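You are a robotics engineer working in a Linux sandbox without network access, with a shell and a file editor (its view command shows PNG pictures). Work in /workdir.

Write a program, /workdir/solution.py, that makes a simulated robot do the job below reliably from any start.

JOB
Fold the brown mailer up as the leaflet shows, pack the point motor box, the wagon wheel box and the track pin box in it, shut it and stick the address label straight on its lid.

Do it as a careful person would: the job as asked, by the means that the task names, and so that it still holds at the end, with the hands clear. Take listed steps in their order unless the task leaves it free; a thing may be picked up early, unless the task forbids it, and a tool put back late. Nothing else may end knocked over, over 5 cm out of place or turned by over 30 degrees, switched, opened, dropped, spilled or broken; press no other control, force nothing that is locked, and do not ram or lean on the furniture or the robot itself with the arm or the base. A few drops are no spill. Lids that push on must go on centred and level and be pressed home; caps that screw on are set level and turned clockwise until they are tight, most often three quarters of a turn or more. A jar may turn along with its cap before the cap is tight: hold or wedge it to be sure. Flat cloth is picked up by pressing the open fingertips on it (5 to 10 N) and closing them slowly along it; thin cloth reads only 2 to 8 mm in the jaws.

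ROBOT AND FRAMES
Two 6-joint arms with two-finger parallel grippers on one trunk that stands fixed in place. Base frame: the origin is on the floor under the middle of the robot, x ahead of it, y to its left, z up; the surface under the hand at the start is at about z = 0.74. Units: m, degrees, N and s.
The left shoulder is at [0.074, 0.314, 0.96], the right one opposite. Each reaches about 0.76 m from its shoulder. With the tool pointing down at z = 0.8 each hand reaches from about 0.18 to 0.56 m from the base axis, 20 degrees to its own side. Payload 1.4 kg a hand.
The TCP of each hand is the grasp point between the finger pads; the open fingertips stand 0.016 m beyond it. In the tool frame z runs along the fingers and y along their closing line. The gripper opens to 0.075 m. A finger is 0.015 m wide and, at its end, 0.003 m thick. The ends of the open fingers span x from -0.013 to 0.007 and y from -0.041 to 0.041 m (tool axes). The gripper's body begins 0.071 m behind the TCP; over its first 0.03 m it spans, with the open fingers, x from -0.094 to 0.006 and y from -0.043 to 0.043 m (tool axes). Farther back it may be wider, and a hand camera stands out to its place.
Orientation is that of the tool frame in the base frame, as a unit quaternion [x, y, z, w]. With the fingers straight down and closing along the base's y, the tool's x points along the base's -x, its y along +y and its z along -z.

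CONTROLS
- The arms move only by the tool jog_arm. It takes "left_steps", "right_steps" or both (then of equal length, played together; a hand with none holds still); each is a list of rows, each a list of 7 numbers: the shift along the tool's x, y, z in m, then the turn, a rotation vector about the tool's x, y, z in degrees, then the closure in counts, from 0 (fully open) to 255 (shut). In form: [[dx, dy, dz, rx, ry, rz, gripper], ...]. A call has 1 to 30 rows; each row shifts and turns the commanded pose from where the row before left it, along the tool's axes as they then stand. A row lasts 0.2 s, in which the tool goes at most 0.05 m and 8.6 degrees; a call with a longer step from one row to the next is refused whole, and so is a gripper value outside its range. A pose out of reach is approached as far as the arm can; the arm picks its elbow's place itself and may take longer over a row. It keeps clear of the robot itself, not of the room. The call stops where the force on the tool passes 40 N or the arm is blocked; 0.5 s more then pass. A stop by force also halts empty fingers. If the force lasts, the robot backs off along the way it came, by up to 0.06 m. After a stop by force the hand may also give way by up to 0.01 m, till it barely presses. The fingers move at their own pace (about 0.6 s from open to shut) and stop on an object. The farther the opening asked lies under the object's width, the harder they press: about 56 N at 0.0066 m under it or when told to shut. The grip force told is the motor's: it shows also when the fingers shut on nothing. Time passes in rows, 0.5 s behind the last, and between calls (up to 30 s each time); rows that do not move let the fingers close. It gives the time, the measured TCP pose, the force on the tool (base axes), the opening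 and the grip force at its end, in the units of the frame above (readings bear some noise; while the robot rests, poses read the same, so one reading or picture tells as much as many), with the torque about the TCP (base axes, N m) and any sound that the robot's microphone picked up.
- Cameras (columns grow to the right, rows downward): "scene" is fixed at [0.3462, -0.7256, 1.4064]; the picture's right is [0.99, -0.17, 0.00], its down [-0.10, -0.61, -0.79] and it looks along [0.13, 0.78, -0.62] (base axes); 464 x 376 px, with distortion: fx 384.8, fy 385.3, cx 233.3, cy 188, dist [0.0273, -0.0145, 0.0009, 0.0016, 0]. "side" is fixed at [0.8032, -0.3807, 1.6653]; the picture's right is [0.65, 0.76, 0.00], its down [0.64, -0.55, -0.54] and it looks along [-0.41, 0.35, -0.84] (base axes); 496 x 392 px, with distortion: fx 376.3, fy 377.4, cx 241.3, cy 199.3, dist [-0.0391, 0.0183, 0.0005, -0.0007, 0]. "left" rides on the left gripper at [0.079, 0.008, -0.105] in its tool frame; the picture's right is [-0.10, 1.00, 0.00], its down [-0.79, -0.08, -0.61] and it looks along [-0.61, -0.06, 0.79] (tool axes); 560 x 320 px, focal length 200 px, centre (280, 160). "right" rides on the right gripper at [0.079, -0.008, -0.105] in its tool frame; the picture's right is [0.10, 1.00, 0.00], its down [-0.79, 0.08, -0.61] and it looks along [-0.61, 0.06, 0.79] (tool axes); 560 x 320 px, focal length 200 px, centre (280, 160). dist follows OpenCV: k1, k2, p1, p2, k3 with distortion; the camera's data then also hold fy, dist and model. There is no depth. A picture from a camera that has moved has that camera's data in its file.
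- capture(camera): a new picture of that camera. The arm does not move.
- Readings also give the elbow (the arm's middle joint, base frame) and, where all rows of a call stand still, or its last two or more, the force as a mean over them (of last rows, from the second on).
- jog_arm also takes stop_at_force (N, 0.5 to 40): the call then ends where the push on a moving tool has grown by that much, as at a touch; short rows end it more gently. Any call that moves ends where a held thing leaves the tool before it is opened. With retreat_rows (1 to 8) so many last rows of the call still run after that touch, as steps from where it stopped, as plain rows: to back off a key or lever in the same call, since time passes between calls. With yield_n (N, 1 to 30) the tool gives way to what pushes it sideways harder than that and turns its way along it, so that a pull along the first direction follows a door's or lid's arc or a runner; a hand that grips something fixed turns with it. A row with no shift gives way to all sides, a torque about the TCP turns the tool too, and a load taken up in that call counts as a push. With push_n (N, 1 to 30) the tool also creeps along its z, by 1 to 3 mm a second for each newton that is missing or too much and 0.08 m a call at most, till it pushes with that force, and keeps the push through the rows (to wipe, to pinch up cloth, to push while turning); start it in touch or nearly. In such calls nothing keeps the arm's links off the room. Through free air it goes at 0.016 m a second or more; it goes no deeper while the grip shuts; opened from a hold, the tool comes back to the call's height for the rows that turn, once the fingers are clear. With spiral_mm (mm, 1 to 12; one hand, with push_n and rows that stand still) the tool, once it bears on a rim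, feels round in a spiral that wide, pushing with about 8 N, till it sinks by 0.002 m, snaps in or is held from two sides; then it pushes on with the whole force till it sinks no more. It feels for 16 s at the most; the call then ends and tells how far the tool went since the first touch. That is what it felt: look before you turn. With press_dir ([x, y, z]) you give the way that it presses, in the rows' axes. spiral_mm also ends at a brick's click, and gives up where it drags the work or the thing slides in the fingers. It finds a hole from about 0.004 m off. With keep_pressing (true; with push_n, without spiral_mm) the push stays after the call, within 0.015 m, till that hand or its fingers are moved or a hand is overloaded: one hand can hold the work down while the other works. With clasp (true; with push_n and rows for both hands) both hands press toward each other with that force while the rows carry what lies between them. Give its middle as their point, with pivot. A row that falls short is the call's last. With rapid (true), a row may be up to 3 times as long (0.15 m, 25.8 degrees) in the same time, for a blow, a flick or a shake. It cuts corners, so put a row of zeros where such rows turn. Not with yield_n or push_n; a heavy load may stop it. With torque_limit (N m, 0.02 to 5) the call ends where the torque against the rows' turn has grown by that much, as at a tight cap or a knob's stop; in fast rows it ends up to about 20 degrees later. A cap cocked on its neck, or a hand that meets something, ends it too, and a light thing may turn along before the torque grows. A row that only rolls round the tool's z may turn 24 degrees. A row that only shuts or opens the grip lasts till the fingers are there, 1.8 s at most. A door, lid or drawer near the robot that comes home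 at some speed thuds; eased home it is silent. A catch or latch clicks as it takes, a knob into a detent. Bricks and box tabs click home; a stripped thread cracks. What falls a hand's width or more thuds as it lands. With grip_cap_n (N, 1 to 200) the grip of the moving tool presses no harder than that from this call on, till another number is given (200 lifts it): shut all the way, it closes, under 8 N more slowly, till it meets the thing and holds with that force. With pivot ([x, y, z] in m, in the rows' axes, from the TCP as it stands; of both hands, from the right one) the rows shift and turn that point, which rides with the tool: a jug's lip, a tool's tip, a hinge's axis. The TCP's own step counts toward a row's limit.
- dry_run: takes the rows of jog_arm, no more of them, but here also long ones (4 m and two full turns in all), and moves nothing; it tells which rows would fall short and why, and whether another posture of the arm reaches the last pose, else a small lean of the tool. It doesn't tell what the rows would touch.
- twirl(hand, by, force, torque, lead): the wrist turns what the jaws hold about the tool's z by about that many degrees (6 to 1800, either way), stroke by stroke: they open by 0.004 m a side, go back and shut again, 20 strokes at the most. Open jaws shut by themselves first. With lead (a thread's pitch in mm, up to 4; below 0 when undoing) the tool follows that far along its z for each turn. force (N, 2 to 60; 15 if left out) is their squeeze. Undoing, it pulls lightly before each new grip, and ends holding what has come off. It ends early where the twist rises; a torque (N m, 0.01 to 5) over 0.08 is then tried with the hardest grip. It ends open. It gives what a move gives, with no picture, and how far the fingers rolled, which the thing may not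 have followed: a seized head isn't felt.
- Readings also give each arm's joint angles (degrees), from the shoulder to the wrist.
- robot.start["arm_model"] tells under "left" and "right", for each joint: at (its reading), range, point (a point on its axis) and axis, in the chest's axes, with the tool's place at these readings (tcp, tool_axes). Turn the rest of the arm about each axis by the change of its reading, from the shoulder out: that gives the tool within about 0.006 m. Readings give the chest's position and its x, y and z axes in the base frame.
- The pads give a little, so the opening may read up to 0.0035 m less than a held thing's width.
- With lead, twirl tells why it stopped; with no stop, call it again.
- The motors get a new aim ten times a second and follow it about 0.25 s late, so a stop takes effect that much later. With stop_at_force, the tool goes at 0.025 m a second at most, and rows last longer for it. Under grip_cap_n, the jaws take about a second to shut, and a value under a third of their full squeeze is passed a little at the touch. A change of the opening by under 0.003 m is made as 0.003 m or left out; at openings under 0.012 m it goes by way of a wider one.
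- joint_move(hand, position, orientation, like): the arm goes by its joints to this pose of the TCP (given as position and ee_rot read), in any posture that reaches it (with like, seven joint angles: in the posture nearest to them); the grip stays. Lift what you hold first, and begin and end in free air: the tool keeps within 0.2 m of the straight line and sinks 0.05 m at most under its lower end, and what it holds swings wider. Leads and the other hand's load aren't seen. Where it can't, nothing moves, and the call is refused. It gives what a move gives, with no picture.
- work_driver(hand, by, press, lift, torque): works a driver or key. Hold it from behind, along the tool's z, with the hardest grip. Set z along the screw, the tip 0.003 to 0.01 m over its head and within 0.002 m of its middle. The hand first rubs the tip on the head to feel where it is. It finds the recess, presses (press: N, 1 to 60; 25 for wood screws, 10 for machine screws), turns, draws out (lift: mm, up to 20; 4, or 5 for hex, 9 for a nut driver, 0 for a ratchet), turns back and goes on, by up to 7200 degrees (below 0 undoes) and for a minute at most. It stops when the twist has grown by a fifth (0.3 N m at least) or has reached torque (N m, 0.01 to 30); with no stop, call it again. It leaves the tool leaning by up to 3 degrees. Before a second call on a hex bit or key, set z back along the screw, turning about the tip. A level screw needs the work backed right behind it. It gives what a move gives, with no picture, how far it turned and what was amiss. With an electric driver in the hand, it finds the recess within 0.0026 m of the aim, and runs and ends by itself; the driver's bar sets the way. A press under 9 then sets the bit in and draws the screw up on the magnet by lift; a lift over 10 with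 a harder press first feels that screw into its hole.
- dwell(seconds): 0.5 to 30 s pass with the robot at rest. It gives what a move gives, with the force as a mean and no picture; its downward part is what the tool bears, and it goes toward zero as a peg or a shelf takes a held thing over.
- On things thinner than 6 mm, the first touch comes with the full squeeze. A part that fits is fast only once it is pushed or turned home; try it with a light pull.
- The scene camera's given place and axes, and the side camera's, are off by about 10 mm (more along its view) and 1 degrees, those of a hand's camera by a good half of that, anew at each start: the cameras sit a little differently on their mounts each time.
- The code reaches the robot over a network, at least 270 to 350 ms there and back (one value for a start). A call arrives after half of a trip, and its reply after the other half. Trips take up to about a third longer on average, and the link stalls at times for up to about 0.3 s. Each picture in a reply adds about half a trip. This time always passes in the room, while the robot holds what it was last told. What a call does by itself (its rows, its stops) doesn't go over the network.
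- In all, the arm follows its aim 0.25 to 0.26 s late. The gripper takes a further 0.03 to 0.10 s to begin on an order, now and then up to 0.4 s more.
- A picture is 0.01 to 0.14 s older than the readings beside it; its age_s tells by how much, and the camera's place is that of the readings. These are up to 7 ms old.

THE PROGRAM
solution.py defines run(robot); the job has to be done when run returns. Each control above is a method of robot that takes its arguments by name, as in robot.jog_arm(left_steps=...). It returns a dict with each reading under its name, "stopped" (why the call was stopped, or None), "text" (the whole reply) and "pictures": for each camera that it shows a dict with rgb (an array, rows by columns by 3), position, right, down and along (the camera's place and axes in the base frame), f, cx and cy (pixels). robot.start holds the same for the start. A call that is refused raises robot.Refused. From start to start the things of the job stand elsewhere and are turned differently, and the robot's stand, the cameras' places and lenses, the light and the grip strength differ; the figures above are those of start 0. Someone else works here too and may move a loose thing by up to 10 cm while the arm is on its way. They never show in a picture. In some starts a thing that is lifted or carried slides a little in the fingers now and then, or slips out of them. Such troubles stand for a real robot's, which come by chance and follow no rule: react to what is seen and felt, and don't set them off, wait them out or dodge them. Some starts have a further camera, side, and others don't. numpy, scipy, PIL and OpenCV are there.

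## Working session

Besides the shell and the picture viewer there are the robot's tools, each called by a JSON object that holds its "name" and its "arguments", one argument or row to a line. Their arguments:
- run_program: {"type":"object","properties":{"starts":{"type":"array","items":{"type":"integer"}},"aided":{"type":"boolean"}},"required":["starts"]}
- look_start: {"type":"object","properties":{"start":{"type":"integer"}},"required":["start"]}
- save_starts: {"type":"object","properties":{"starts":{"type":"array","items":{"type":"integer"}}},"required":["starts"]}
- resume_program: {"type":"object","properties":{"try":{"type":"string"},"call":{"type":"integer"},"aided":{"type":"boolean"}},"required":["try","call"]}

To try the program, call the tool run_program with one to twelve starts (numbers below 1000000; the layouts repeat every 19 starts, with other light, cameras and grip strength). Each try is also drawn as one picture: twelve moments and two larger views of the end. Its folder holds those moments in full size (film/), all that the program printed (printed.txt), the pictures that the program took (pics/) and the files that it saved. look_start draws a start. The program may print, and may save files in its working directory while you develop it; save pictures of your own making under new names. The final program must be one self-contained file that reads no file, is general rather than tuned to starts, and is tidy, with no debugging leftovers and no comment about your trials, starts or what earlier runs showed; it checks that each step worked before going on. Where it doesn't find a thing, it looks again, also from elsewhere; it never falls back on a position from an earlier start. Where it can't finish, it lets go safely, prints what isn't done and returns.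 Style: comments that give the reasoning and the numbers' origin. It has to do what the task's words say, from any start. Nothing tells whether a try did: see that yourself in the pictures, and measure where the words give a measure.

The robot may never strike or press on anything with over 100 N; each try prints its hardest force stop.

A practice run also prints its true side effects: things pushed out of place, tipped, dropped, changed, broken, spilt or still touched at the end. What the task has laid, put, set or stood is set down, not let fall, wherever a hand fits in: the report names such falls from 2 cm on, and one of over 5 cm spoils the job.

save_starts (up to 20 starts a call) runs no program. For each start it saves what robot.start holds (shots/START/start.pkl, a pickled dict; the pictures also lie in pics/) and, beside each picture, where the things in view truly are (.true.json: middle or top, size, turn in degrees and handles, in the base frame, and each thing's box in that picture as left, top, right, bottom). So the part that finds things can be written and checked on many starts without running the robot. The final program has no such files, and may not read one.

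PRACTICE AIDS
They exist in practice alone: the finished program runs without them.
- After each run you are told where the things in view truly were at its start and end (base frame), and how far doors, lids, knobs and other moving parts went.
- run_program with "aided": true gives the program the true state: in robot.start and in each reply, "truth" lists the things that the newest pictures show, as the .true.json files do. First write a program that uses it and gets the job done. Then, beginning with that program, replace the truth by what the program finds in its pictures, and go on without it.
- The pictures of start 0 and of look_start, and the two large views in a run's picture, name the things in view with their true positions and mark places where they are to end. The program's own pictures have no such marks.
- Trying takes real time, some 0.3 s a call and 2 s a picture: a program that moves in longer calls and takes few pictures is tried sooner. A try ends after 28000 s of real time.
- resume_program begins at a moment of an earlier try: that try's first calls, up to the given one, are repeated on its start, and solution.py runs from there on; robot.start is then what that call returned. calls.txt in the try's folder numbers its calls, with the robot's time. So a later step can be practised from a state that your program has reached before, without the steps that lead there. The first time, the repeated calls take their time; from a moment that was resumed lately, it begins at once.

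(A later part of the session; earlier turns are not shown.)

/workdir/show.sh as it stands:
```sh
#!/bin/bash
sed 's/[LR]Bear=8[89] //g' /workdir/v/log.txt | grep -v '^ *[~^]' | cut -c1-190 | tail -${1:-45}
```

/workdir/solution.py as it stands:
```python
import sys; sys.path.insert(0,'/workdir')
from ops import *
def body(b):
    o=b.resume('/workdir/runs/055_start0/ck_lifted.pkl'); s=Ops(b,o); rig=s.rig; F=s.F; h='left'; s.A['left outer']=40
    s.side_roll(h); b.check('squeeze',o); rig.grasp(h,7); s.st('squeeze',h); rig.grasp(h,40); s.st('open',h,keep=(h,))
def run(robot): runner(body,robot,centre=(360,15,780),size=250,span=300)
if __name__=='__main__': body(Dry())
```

{"name": "resume_program", "arguments": {
  "try": "055_start0",
  "call": 370,
  "aided": true
}}

```text
start 0: the program ran to its end; ended at 598 s after 15 calls; force stops 0; side effects: parcel right back ear is still touched; parcel left inner is still touched; picture: runs/056_start0/film.png
truly, at the start (base frame, m): brown mailer middle [0.381, -0.015, 0.741], turned -89.0 degrees; point motor box middle [0.573, 0.393, 0.754], turned -5.0 degrees; brown mailer inside top [0.385, -0.015, 0.743], turned -89.0 degrees; wagon wheel box middle [0.565, 0.311, 0.754], turned -5.0 degrees; track pin box middle [0.557, 0.229, 0.754], turned -5.0 degrees; address label middle [0.507, -0.368, 0.815], turned -97.0 degrees; brown mailer right front ear middle [0.291, -0.131, 0.741], turned to -0.0 degrees (shut 90.0, open 0.0); brown mailer front wall middle [0.288, -0.016, 0.741], turned to 0.0 degrees (shut 90.0, open 0.0); brown mailer right outer wall middle [0.382, -0.145, 0.741], turned to -0.0 degrees (shut 90.0, open 0.0); brown mailer right wall top middle [0.383, -0.185,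 0.741], turned to 0.0 degrees (shut 90.0, open 0.0); brown mailer right inner wall middle [0.383, -0.224, 0.741], turned to 0.0 degrees (shut 90.0, open 0.0); brown mailer right back ear middle [0.474, -0.13, 0.741], turned to 0.0 degrees (shut 90.0, open 0.0); brown mailer back wall middle [0.474, -0.014, 0.741], turned to -0.0 degrees (shut 90.0, open 0.0); brown mailer left front ear middle [0.288, 0.099, 0.741], turned to -0.0 degrees (shut 90.0, open 0.0); brown mailer left outer wall middle [0.38, 0.115, 0.741], turned to -0.0 degrees (shut 90.0, open 0.0); brown mailer left back ear middle [0.472, 0.101, 0.741], turned to 0.0 degrees (shut 90.0, open 0.0)
truly, at the end (base frame, m): brown mailer middle [0.346, -0.022, 0.741], turned -86.0 degrees; point motor box middle [0.573, 0.393, 0.754], turned -5.0 degrees; brown mailer inside top [0.35, -0.022, 0.743], turned -86.0 degrees; wagon wheel box middle [0.565, 0.311, 0.754], turned -5.0 degrees; track pin box middle [0.557, 0.229, 0.754], turned -5.0 degrees; address label middle [0.507, -0.368, 0.815], turned -97.0 degrees; brown mailer left inner wall middle [0.341, 0.048, 0.784], turned to 67.4 degrees (shut 90.0, open 0.0); brown mailer left outer wall middle [0.339, 0.071, 0.778], turned to 88.6 degrees (shut 90.0, open 0.0); brown mailer right back ear middle [0.384, -0.107, 0.777], turned to 95.1 degrees (shut 90.0, open 0.0); brown mailer left front ear middle [0.307, 0.065, 0.778], turned to 89.8 degrees (shut 90.0, open 0.0); brown mailer left wall top middle [0.339, 0.069, 0.815], turned to 85.4 degrees (shut 90.0, open 0.0); brown mailer left back ear middle [0.371, 0.07, 0.777], turned to 89.4 degrees (shut 90.0, open 0.0); brown mailer right front ear middle [0.321, -0.115, 0.778], turned to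 89.4 degrees (shut 90.0, open 0.0); brown mailer right lid wing middle [0.411, -0.127, 0.869], turned to 0.1 degrees (shut 90.0, open 0.0); brown mailer right outer wall middle [0.356, -0.152, 0.742], turned to 0.2 degrees (shut 90.0, open 0.0); brown mailer back wall middle [0.403, -0.018, 0.778], turned to 90.2 degrees (shut 90.0, open 0.0)
truly, parts that move: brown mailer right front ear turns from 90 (shut) to 0 (open) degrees: -0 at the start, -0 to 89.5 on the way, 89.4 at the end; brown mailer front wall turns from 90 (shut) to 0 (open) degrees: 0 at the start, 0 to 88 on the way, 87.9 at the end; brown mailer right outer wall turns from 90 (shut) to 0 (open) degrees: -0 at the start, -0 to 0.7 on the way, 0.2 at the end; brown mailer right wall top turns from 90 (shut) to 0 (open) degrees: 0 at the start, 0 to 0.4 on the way, 0.4 at the end; brown mailer right inner wall turns from 90 (shut) to 0 (open) degrees: 0 at the start, 0 to 0 on the way, -0 at the end; brown mailer right back ear turns from 90 (shut) to 0 (open) degrees: 0 at the start, 0 to 95.1 on the way, 95.1 at the end; brown mailer back wall turns from 90 (shut) to 0 (open) degrees: -0 at the start, -0 to 90.4 on the way, 90.2 at the end; brown mailer left front ear turns from 90 (shut) to 0 (open) degrees: -0 at the start, -0 to 90.6 on the way, 89.8 at the end
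```

```bash
cd /workdir; ./show.sh
```

```text
[373] 85 [-15.6 117.9  80.7] [-0.3  1.3 -1. ] w75 RBear=94 LWtop=10 LIwall=14 LOwall=86 RFear=90 LFear=90 M=[348, -19, 742],3,t0
[375] 95 [-10.9  66.2  63.7] [-1.2  2.2  3.1] w65 RBear=94 LWtop=62 LIwall=28 LOwall=90 RFear=90 LFear=90 LBear=90 M=[347, -21, 741],4,t0
[377] 150 [-10.7  73.9  34.7] [-1.4  1.1  2.1] w36 RBear=95 LWtop=99 LIwall=46 LOwall=90 RFear=89 LFear=90 LBear=90 Fwall=88 M=[347, -23, 741],4,t0
[379] 170 [-11.7  79.7  30.4] [-1.1  3.5 11.4] w24 RBear=95 LWtop=99 LIwall=62 LOwall=90 RFear=89 LFear=90 LBear=90 Bwall=90 M=[346, -23, 741],4,t0
[381] 180 [-10.3  82.   30.3] [-4.6  3.  17.4] w22 RBear=95 LWtop=95 LIwall=68 LOwall=90 RFear=89 LFear=90 LBear=90 Bwall=90 M=[346, -23, 741],4,t0
CHECK squeeze 381
[383] squeeze [-10.4  82.   30.3] [-3.6  3.6 17.3] w22 RBear=95 LWtop=94 LIwall=69 LOwall=90 RFear=89 LFear=90 LBear=90 Bwall=90 M=[346, -23, 741],4,t0
[385] open [-10.9  80.1  32. ] [-0.1  0.7  1.4] w40 RBear=95 LWtop=85 LIwall=68 LOwall=89 RFear=89 LFear=90 Bwall=90 M=[346, -23, 741],4,t0
```

```bash
cd /workdir && ls && wc -l src/*.py ops.py dev.py solution.py
```

```text
__pycache__
cal0.pkl
dev.py
exp_front.py
fing.py
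flat.py
kin.py
lay.py
ops.py
pics
runs
shots
show.sh
solution.py
src
start0
t1.py
t10.py
t11.py
t12.py
t13.py
t14.py
t2.py
t3.py
t4.py
t5.py
t6.py
t7.py
t8.py
t9.py
tools.py
v
  186 src/a_geom.py
  296 src/b_arm.py
   54 src/c_mailer.py
  247 src/d_see.py
  108 src/e_room.py
  233 ops.py
   98 dev.py
    7 solution.py
 1229 total
```

```bash
cd /workdir && cat src/a_geom.py src/b_arm.py
```

```text
from functools import cache

import cv2
import numpy as np
from scipy.spatial import ConvexHull
from scipy.spatial.transform import Rotation

# Lengths are in mm and angles in degrees unless a name says otherwise; poses are 4 x 4 matrices.
TABLE = 740.0                       # height of the table top, from the task
HANDS = ("left", "right")
SIDE = {"left": 1, "right": -1}     # sign of y on each hand's own side
UP = np.array([0.0, 0.0, 1.0])


class Trouble(Exception):
    """A step did not work and cannot be put right."""


# ---------------------------------------------------------------- poses

def unit(v):
    v = np.asarray(v, float)
    return v / np.maximum(np.linalg.norm(v, axis=-1, keepdims=True), 1e-12)


def turn(vector):
    """Rotation matrix of a rotation vector in degrees."""
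    return cv2.Rodrigues(np.radians(np.asarray(vector, float)))[0]


def turn_of(R):
    """Rotation vector, in degrees, of a rotation matrix."""
    return Rotation.from_matrix(R[:3, :3]).as_rotvec(degrees=True)


def pose(p=(0, 0, 0), R=np.eye(3)):
    T = np.eye(4)
    T[:3, :3], T[:3, 3] = R, p
    return T


def shift(x):
    """Pose of three shifts and a rotation vector."""
    return pose(x[:3], turn(x[3:6]))


def about(point, axis, angle):
    R = turn(np.multiply(axis, angle))
    return pose(point - R @ point, R)


def inverse(T):
    return pose(-T[:3, :3].T @ T[:3, 3], T[:3, :3].T)


def carry(T, points):
    return np.asarray(points, float) @ T[:3, :3].T + T[:3, 3]


def gap(A, B):
    """Shift and turn (outer axes) that lead from pose A to pose B."""
    return np.r_[B[:3, 3] - A[:3, 3], turn_of(B[:3, :3] @ A[:3, :3].T)]


def between(A, B, t):
    d = gap(A, B) * t
    return pose(A[:3, 3] + d[:3], turn(d[3:]) @ A[:3, :3])


def level(x, y, yaw, z=TABLE):
    return pose((x, y, z), turn((0, 0, yaw)))


def yaw_of(T):
    return np.degrees(np.arctan2(T[1, 0], T[0, 0]))


def wrap(angle, period=360.0):
    return (angle + period / 2) % period - period / 2


def sind(a):
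    return np.sin(np.radians(a))


def cosd(a):
    return np.cos(np.radians(a))


def slopes(f, x, step=0.02):
    """Value and Jacobian of f at x, by forward differences."""
    y = f(x)
    return y, np.stack([(f(x + step * e) - y) / step for e in np.eye(len(x))], -1)


# ---------------------------------------------------------------- solids

def block(x, y, z):
    return np.array([(a, b, c) for a in x for b in y for c in z], float)


class Solid:
    """Convex pieces, kept as their faces' planes and as points along their edges."""

    def __init__(self, pieces, spacing=7.0):
        self.pieces, planes, points = pieces, [], []
        for piece in pieces:
            hull = ConvexHull(piece)
            planes.append(np.unique(hull.equations.round(4), axis=0))
            for face, plane, others in zip(hull.simplices, hull.equations, hull.neighbors):
                for k in range(3):
                    a, b = face[k - 1], face[k - 2]
                    if plane[:3] @ hull.equations[others[k], :3] < 0.99:
                        a, b = piece[min(a, b)], piece[max(a, b)]
                        points.append(np.linspace(a, b, 2 + int(np.linalg.norm(b - a) / spacing)))
        self.planes, self.firsts = np.vstack(planes), np.cumsum([0] + [len(p) for p in planes[:-1]])
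        self.points = np.unique(np.vstack(points).round(1), axis=0)
        self.middle = (self.points.min(0) + self.points.max(0)) / 2
        self.radius = np.linalg.norm(self.points - self.middle, axis=1).max()

    def distance(self, points):
        """A lower bound on each point's distance, exact in front of a face; below zero inside."""
        return np.maximum.reduceat(self.planes[:, :3] @ points.T + self.planes[:, 3:], self.firsts).min(0)


def clearance(a, A, b, B):
    """Room between the solids a and b at the poses A and B."""
    T = inverse(B) @ A
    far = np.linalg.norm(carry(T, a.middle) - b.middle) - a.radius - b.radius
    if far > 25:
        return far
    return min(b.distance(carry(T, a.points)).min(), a.distance(carry(inverse(T), b.points)).min())


# ---------------------------------------------------------------- cameras

class View:
    """One picture with its lens and the camera's pose (x right, y down, z along)."""

    def __init__(self, picture):
        self.rgb = np.asarray(picture["rgb"], np.uint8)
        axes = np.array([picture["right"], picture["down"], picture["along"]], float).T
        self.told = pose(np.multiply(picture["position"], 1000), Rotation.from_matrix(axes).as_matrix())
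        self.pose = self.told
        self.f = np.array([picture["f"], picture.get("fy", picture["f"])], float)
        self.centre = np.array([picture["cx"], picture["cy"]], float)
        self.dist = np.asarray(picture.get("dist", np.zeros(5)), float)
        self.smooth = cv2.GaussianBlur(self.rgb.astype(np.float32), (0, 0), 0.7)
        self.hidden = np.zeros(self.rgb.shape[:2], np.uint8)   # pixels that the robot covers
        self.hand = None

    def pixels(self, points, camera=None):
        q = carry(inverse(self.pose if camera is None else camera), points)
        n = q[..., :2] / np.maximum(q[..., 2:], 1.0)
        if self.dist.any():
            k1, k2, p1, p2, k3 = self.dist[:5]
            x, y = n[..., 0], n[..., 1]
            r2 = np.minimum(x * x + y * y, 1.5)    # the polynomial folds back far outside the picture
            k = 1 + r2 * (k1 + r2 * (k2 + r2 * k3))
            n = np.stack([x * k + 2 * p1 * x * y + p2 * (r2 + 2 * x * x),
                          y * k + p1 * (r2 + 2 * y * y) + 2 * p2 * x * y], -1)
        return n * self.f + self.centre

    def depth(self, points):
        return (np.asarray(points, float) - self.pose[:3, 3]) @ self.pose[:3, 2]

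    def on_plane(self, pixels, z):
        K = np.array([[self.f[0], 0, self.centre[0]], [0, self.f[1], self.centre[1]], [0, 0, 1]])
        n = cv2.undistortPoints(np.asarray(pixels, float).reshape(-1, 1, 2), K, self.dist).reshape(-1, 2)
        rays = np.c_[n, np.ones(len(n))] @ self.pose[:3, :3].T
        return self.pose[:3, 3] + rays * ((z - self.pose[2, 3]) / np.minimum(rays[:, 2:], -1e-3))

    def sample(self, uv, image=None):
        uv = np.clip(uv, -1e4, 1e4).astype(np.float32)
        flat = uv.reshape(-1, uv.shape[-2], 2)
        image = self.smooth if image is None else image
        out = cv2.remap(image, flat[..., 0], flat[..., 1], cv2.INTER_LINEAR, borderMode=cv2.BORDER_REPLICATE)
        return out.reshape(uv.shape[:-1] + image.shape[2:])

    def shows(self, uv, margin=2):
        """Which of these pixels lie in the picture and are not covered by the robot."""
        h, w = self.hidden.shape
        inside = (uv[..., 0] > margin) & (uv[..., 0] < w - 1 - margin)
        inside &= (uv[..., 1] > margin) & (uv[..., 1] < h - 1 - margin)
        ij = np.clip(np.round(uv), 0, [w - 1, h - 1]).astype(int)
        return inside & (self.hidden[ij[..., 1], ij[..., 0]] == 0)


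# ---------------------------------------------------------------- the arms

JOINTS = [0, 1, 3, 4, 5, 6]         # the third of the seven readings is no joint
TIP = np.array([3.0, 0.0, 16.0])    # middle of the shut fingertips' end, in the tool frame
OPEN = 75.0

# A finger as its own camera sees it (x, thickness, z): tip, kink and shoulder on the straight
# edge that faces the camera, then two points of the sloping edge behind.
FINGER = np.array([[7.7, 1.6, 10.6], [7.7, 6.3, -15.5], [7.6, 23.9, -57.5], [-1.7, -1.1, 13.6], [-36.8, 0.4, -26.1]])

# What the readings leave out, six numbers each: joint offsets, sag per N m of weight, shift and
# turn of the arm's foot, shift and turn of the camera's mount. The spreads follow the task's text.
ERROR_SPREAD = np.array([1.5, 1.5, 1.5, 1.5, 1.5, 1.5, 0.01, 0.1, 0.2, 1.0, 1.0, 1.0,
                         4, 4, 4, 1, 1, 1, 5, 5, 5, 0.5, 0.5, 0.5])


# Degrees that each joint lags its command per N m of load, as the force readings give it.
GIVE = np.array([0.2, 0.14, 0.15, 2.4, 2.7, 3.5])


def hand_parts(opening):
    """The hand as convex pieces in the tool frame: fingers, body, motor, camera stalk, camera."""
    parts = []
    for s in (1, -1):
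        end = [(8, 0, 16), (-2, 0, 16), (8, 2, 16), (-2, 2, 16)]
        kink = [(8, 0, -13), (-27, 0, -13), (8, 6.5, -13), (-27, 4, -13)]
        root = [(8, 0, -56), (-66, 0, -56), (8, 24, -56), (-66, 20, -56)]
        foot = [(8, 0, -72), (-92, 0, -72), (8, 25, -72), (-92, 25, -72)]
        for a, b in ((end, kink), (kink, root), (root, foot)):
            parts.append((np.array(a + b, float) + (0, opening / 2, 0)) * (1, s, 1))
    ring = [(-44 + 30 * cosd(a), 30 * sind(a), z) for a in range(0, 360, 45) for z in (-101, -200)]
    return parts + [block((-94, 8), (-45, 45), (-101, -66)), np.array(ring),
                    block((-20, 85), (-6, 6), (-122, -108)), block((70, 102), (-20, 20), (-130, -98))]


@cache
def hand_solids(opening):
    """Fingers and the rest of the hand; openings come in whole mm."""
    parts = hand_parts(opening)
    return Solid(parts[:6]), Solid(parts[6:], 12)


class Arm:
    """One arm: its kinematics as read, and the errors that turn a reading into the true pose."""

    def __init__(self, name, start):
        self.name, self.side = name, SIDE[name]
        model, chest = start["arm_model"][name], np.array(start["chest position"]) * 1000
        self.axes = unit(np.array(model["axis"])[JOINTS])
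        self.points = np.array(model["point"])[JOINTS] * 1000 + chest
        self.at = np.array(model["at"], float)[JOINTS]
        self.limits = np.array(model["range"], float)[JOINTS]
        tool_axes = Rotation.from_matrix(np.array(model["tool_axes"]).T).as_matrix()
        self.tool = pose(np.array(model["tcp"]) * 1000 + chest, tool_axes)
        self.lens = inverse(self.tool) @ View(start["pictures"][name]).told
        self.errors = np.zeros(24)
        self.take(start)
        self.command, self.aim_q = self.read, self.q
        self.grip = self.opening

    def take(self, reply):
        """Note the readings of a reply."""
        n = self.name
        self.q = np.array(reply[n + "_joint angles"], float)[JOINTS]
        self.read = pose(np.array(reply[n + "_position"]) * 1000, self.chain(self.q)[0][:3, :3])
        self.force = np.array(reply.get(n + "_mean force", reply[n + "_ft_force"]), float)
        self.opening = reply[n + "_gripper_width"] * 1000

    def chain(self, q):
        """Tool pose, joint axes and points on them at the joint angles q."""
        T, axes, points = np.eye(4), [], []
        for axis, point, angle in zip(self.axes, self.points, q - self.at):
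            axes.append(T[:3, :3] @ axis)
            points.append(carry(T, point))
            T = T @ about(point, axis, angle)
        return T @ self.tool, np.array(axes), np.array(points)

    def weight(self, q):
        """Torque of the links' weight on each joint, with rough masses for an arm of this size."""
        T, axes, at = self.chain(q)
        middles = np.array([at[0], (at[1] + at[2]) / 2, (at[2] + at[3]) / 2, at[4], at[5], carry(T, (-35, 0, -110))])
        newtons = np.triu(np.tile([0, 14.0, 10.0, 4.5, 4.0, 7.0], (6, 1)))
        levers = (newtons @ middles - newtons.sum(1)[:, None] * at) / 1000
        return (np.cross(levers, -UP) * axes).sum(1)

    def true(self, q, errors=None, weight=None):
        e = self.errors if errors is None else errors
        weight = self.weight(q) if weight is None else weight
        foot = pose(self.points[0]) @ shift(e[12:18]) @ pose(-self.points[0])
        return foot @ self.chain(q + e[:6] + e[6:12] * weight)[0]

    def mount(self, errors=None):
        e = self.errors if errors is None else errors
        return pose(self.lens[:3, 3] + e[18:21], turn(e[21:24]) @ self.lens[:3, :3])

    def now(self):
        """True tool pose; the position reading is finer than the joint readings, so it is kept."""
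        T = self.true(self.q)
        T[:3, 3] += self.read[:3, 3] - self.chain(self.q)[0][:3, 3]
        return T

    def solve(self, target, q):
        """Joint readings that bring the tool truly to the target, and what is then still amiss (mm)."""
        q, scale = np.array(q, float), np.r_[1, 1, 1, 3, 3, 3]   # a degree counts like 3 mm
        for _ in range(40):
            miss = gap(self.true(q), target) * scale
            if miss @ miss < 0.003:
                break
            T, axes, at = self.chain(q)
            J = np.r_[np.cross(axes, T[:3, 3] - at).T * np.pi / 180, 3 * axes.T]
            free = np.ones(6, bool)
            for _ in range(2):      # a joint at its end drops out, the others make up for it
                step = np.linalg.solve((J * free).T @ (J * free) + 0.003 * np.eye(6), (J * free).T @ miss)
                free &= (q + step > self.low() - 1e-6) | (q > self.low() + 0.01)
                free &= (q + step < self.high() + 1e-6) | (q < self.high() - 0.01)
            before, q = q, np.clip(q + step * min(1, 25 / max(abs(step).max(), 1e-9)), self.low(), self.high())
            if abs(q - before).max() < 0.003:
                break
        return q, np.linalg.norm(miss)

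    def low(self):
        return np.maximum(self.limits[:, 0] + 1.5, [-180, -90, 22, -90, 0, -180])   # the elbow is straight at 14

    def high(self):
        return self.limits[:, 1] - 1.5

    def reach(self, target):
        """Like solve, from a seed that faces the target."""
        way = target[:2, 3] - self.points[0, :2]
        first = -self.side * np.degrees(np.arctan2(way[1], way[0]))
        return min((self.solve(target, [first, 40, 70, 55, 90, roll]) for roll in (-60, 60)), key=lambda r: r[1])

    def pressing(self, target, force, on=TIP):
        """The command under which the tool stands at the target and presses there with this force (N)."""
        q = self.solve(target, self.aim_q)[0]
        T, axes, at = self.chain(q)
        torque = np.cross(axes, (carry(T, on) - at) / 1000) @ force
        return target @ inverse(T) @ self.chain(q + GIVE * torque)[0]

    def links(self, q):
        """The links from the shoulder to the wrist as a string of balls: their middles and radii."""
        T, _, at = self.chain(q)
        ends = [*at[1:5], carry(T, (-44, 0, -167))]
        return (np.vstack([np.linspace(a, b, n) for a, b, n in zip(ends, ends[1:], (8, 9, 3, 3))]),
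                np.repeat([45, 48, 38, 36], (8, 9, 3, 3)))

    def shape(self, q=None, opening=None):
        """The whole arm as convex pieces in the base frame."""
        q = self.q if q is None else q
        T, _, at = self.chain(q)
        true = self.true(q)
        parts = [carry(true, p) for p in hand_parts(self.opening if opening is None else opening)]
        ball = np.r_[np.eye(3), -np.eye(3), block((-.58, .58), (-.58, .58), (-.58, .58))]
        wrist = carry(T, (-44, 0, -167))
        for a, b, radius in ((at[0], at[1], 55), (at[1], at[2], 50), (at[2], at[3], 62), (at[3], at[4], 48), (at[4], wrist, 48)):
            parts.append(np.r_[a + radius * ball, b + radius * ball] + true[:3, 3] - T[:3, 3])
        return parts


def tool(point, lean=(0, 0), facing=0.0, on=TIP):
    """Tool pose with its point `on` at `point`.

    The fingers hang down with the camera behind them, are turned by `facing` about the vertical,
    and then leant so that they point toward the level vector `lean` by as many degrees as it is long.
    """
    R = turn((lean[1], -lean[0], 0)) @ turn((0, 0, facing)) @ np.diag([-1.0, 1.0, -1.0])
    return pose(np.asarray(point, float) - R @ np.asarray(on, float), R)


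class Rig:
    """Moves the hands through true poses and takes pictures."""

    def __init__(self, robot):
        self.robot = robot
        self.arms = {h: Arm(h, robot.start) for h in HANDS}
        self.fixed = {c: np.zeros(6) for c in ("scene", "side") if c in robot.start["pictures"]}
        self.reply = robot.start

    def note(self, reply):
        self.reply = reply
        for arm in self.arms.values():
            arm.take(reply)
        return reply

    def look(self, camera):
        view = View(self.robot.capture(camera=camera)["pictures"][camera])
        view.name = camera
        if camera in self.arms:
            arm = self.arms[camera]
            view.hand, view.q, view.opening = camera, arm.q, arm.opening
            view.pose = arm.now() @ arm.mount()
        else:
            view.pose = view.told @ shift(self.fixed[camera])
        for arm in self.arms.values():
            for part in arm.shape()[:8 if arm.name == camera else None]:
                cover(view, part)
        view.hidden = cv2.dilate(view.hidden, np.ones((7, 7), np.uint8))
        return view

    def play(self, paths, **options):
        """Run paths of (joint readings, opening), one entry a row; returns why it stopped, if it did."""
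        count = max(len(p) for p in paths.values())
        for first in range(0, count, 30):
            rows, ends = {}, {}
            for hand, path in paths.items():
                arm, rows[hand + "_steps"] = self.arms[hand], []
                at = arm.command
                for i in range(first, min(first + 30, count)):
                    q, opening = path[min(i, len(path) - 1)]
                    to = arm.chain(q)[0]
                    step = inverse(at) @ to
                    counts = round(255 * (1 - np.clip(opening / OPEN, 0, 1)))
                    rows[hand + "_steps"].append([*map(float, step[:3, 3] / 1000), *map(float, turn_of(step)), int(counts)])
                    at = to
                ends[hand] = at, q, opening
            reply = self.note(self.robot.jog_arm(**rows, **options))
            stopped = reply["stopped"] or next((k for k in reply if "out of reach" in k), None)
            for hand, end in ends.items():
                arm = self.arms[hand]
                arm.command, arm.aim_q, arm.grip = (arm.read, arm.q, end[2]) if stopped else end
            if stopped:
                return stopped
        return None

    def plan(self, hand, keys, speed=120.0, spin=36.0, on=TIP, slack=6.0):
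        """Rows that lead the point `on` in straight lines through the keys: poses or (pose, opening)."""
        arm = self.arms[hand]
        q, opening, at = arm.aim_q, arm.grip, arm.true(arm.aim_q) @ pose(on)
        path = []
        for key in keys:
            target, wanted = key if isinstance(key, tuple) else (key, opening)
            target = target @ pose(on)
            d = gap(at, target)
            count = int(np.ceil(max(np.linalg.norm(d[:3]) / min(speed, 200), np.linalg.norm(d[3:]) / spin, 0.01) * 5 - 0.01))
            for i in range(1, count + 1):
                q, miss = arm.solve(between(at, target, i / count) @ pose(-on), q)
                path.append((q, opening + (wanted - opening) * i / count))
            if miss > slack:
                raise Trouble(f"the {hand} hand cannot reach {np.round(target[:3, 3])}, by {miss:.0f} mm")
            at, opening = target, wanted
        return self.thin(arm, path)

    @staticmethod
    def thin(arm, path):
        """Split rows that exceed the allowed 50 mm or 8.6 degrees, or swing a joint by over 12 degrees."""
        out, at, q0 = [], arm.command, arm.aim_q
        for q, opening in path:
            for count in range(max(int(np.ceil(abs(q - q0).max() / 12)), 1), 200):
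                steps = [q0 + (q - q0) * i / count for i in range(1, count + 1)]
                poses = [at] + [arm.chain(step)[0] for step in steps]
                gaps = np.array([gap(a, b) for a, b in zip(poses, poses[1:])]).reshape(-1, 2, 3)
                if (np.linalg.norm(gaps, axis=2) < (48, 8.3)).all():
                    break
            out += [(step, opening) for step in steps]
            at, q0 = poses[-1], q
        return out

    def go(self, hand, *keys, speed=120.0, on=TIP, slack=6.0, **options):
        return self.play({hand: self.plan(hand, keys, speed, on=on, slack=slack)}, **options)

    def swing(self, hand, target, opening=None):
        """Go through free air by even joint motion, which meets no joint's end on the way."""
        arm = self.arms[hand]
        q, miss = arm.reach(target)
        if miss > 25:
            raise Trouble(f"the {hand} hand cannot reach {np.round(target[:3, 3])}, by {miss:.0f} mm")
        steps = [(arm.aim_q + (q - arm.aim_q) * t, arm.grip if opening is None else opening) for t in (0.5, 1.0)]
        return self.play({hand: self.thin(arm, steps)})

    def settle(self, hand, within=0.8, tries=3):
        """In free air, take out what the joints' friction has left between command and reading."""
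        arm = self.arms[hand]
        wanted, q = arm.chain(arm.aim_q)[0], arm.aim_q
        for _ in range(tries):
            miss = gap(arm.read @ pose(TIP), wanted @ pose(TIP))
            if np.linalg.norm(miss[:3]) < within and np.linalg.norm(miss[3:]) < 1:
                break
            arm.command, arm.aim_q = arm.read, arm.q
            self.play({hand: self.thin(arm, [(q, arm.grip)])})

    def grasp(self, hand, opening, **options):
        arm = self.arms[hand]
        return self.play({hand: [(arm.aim_q, opening)]}, **options)


def cover(view, part):
    """Mark the pixels that a convex piece covers; what lies behind the lens is cut off first."""
    depth = view.depth(part) - 5
    ahead, behind = part[depth > 0], part[depth <= 0]
    if len(ahead):
        t = (depth[depth > 0][:, None] / (depth[depth > 0][:, None] - depth[depth <= 0][None]))[..., None]
        cut = (ahead[:, None] + t * (behind[None] - ahead[:, None])).reshape(-1, 3)
        uv = np.clip(view.pixels(np.r_[ahead, cut]), -2e4, 2e4)
        cv2.fillConvexPoly(view.hidden, cv2.convexHull(np.round(uv).astype(np.int32)), 1)
```

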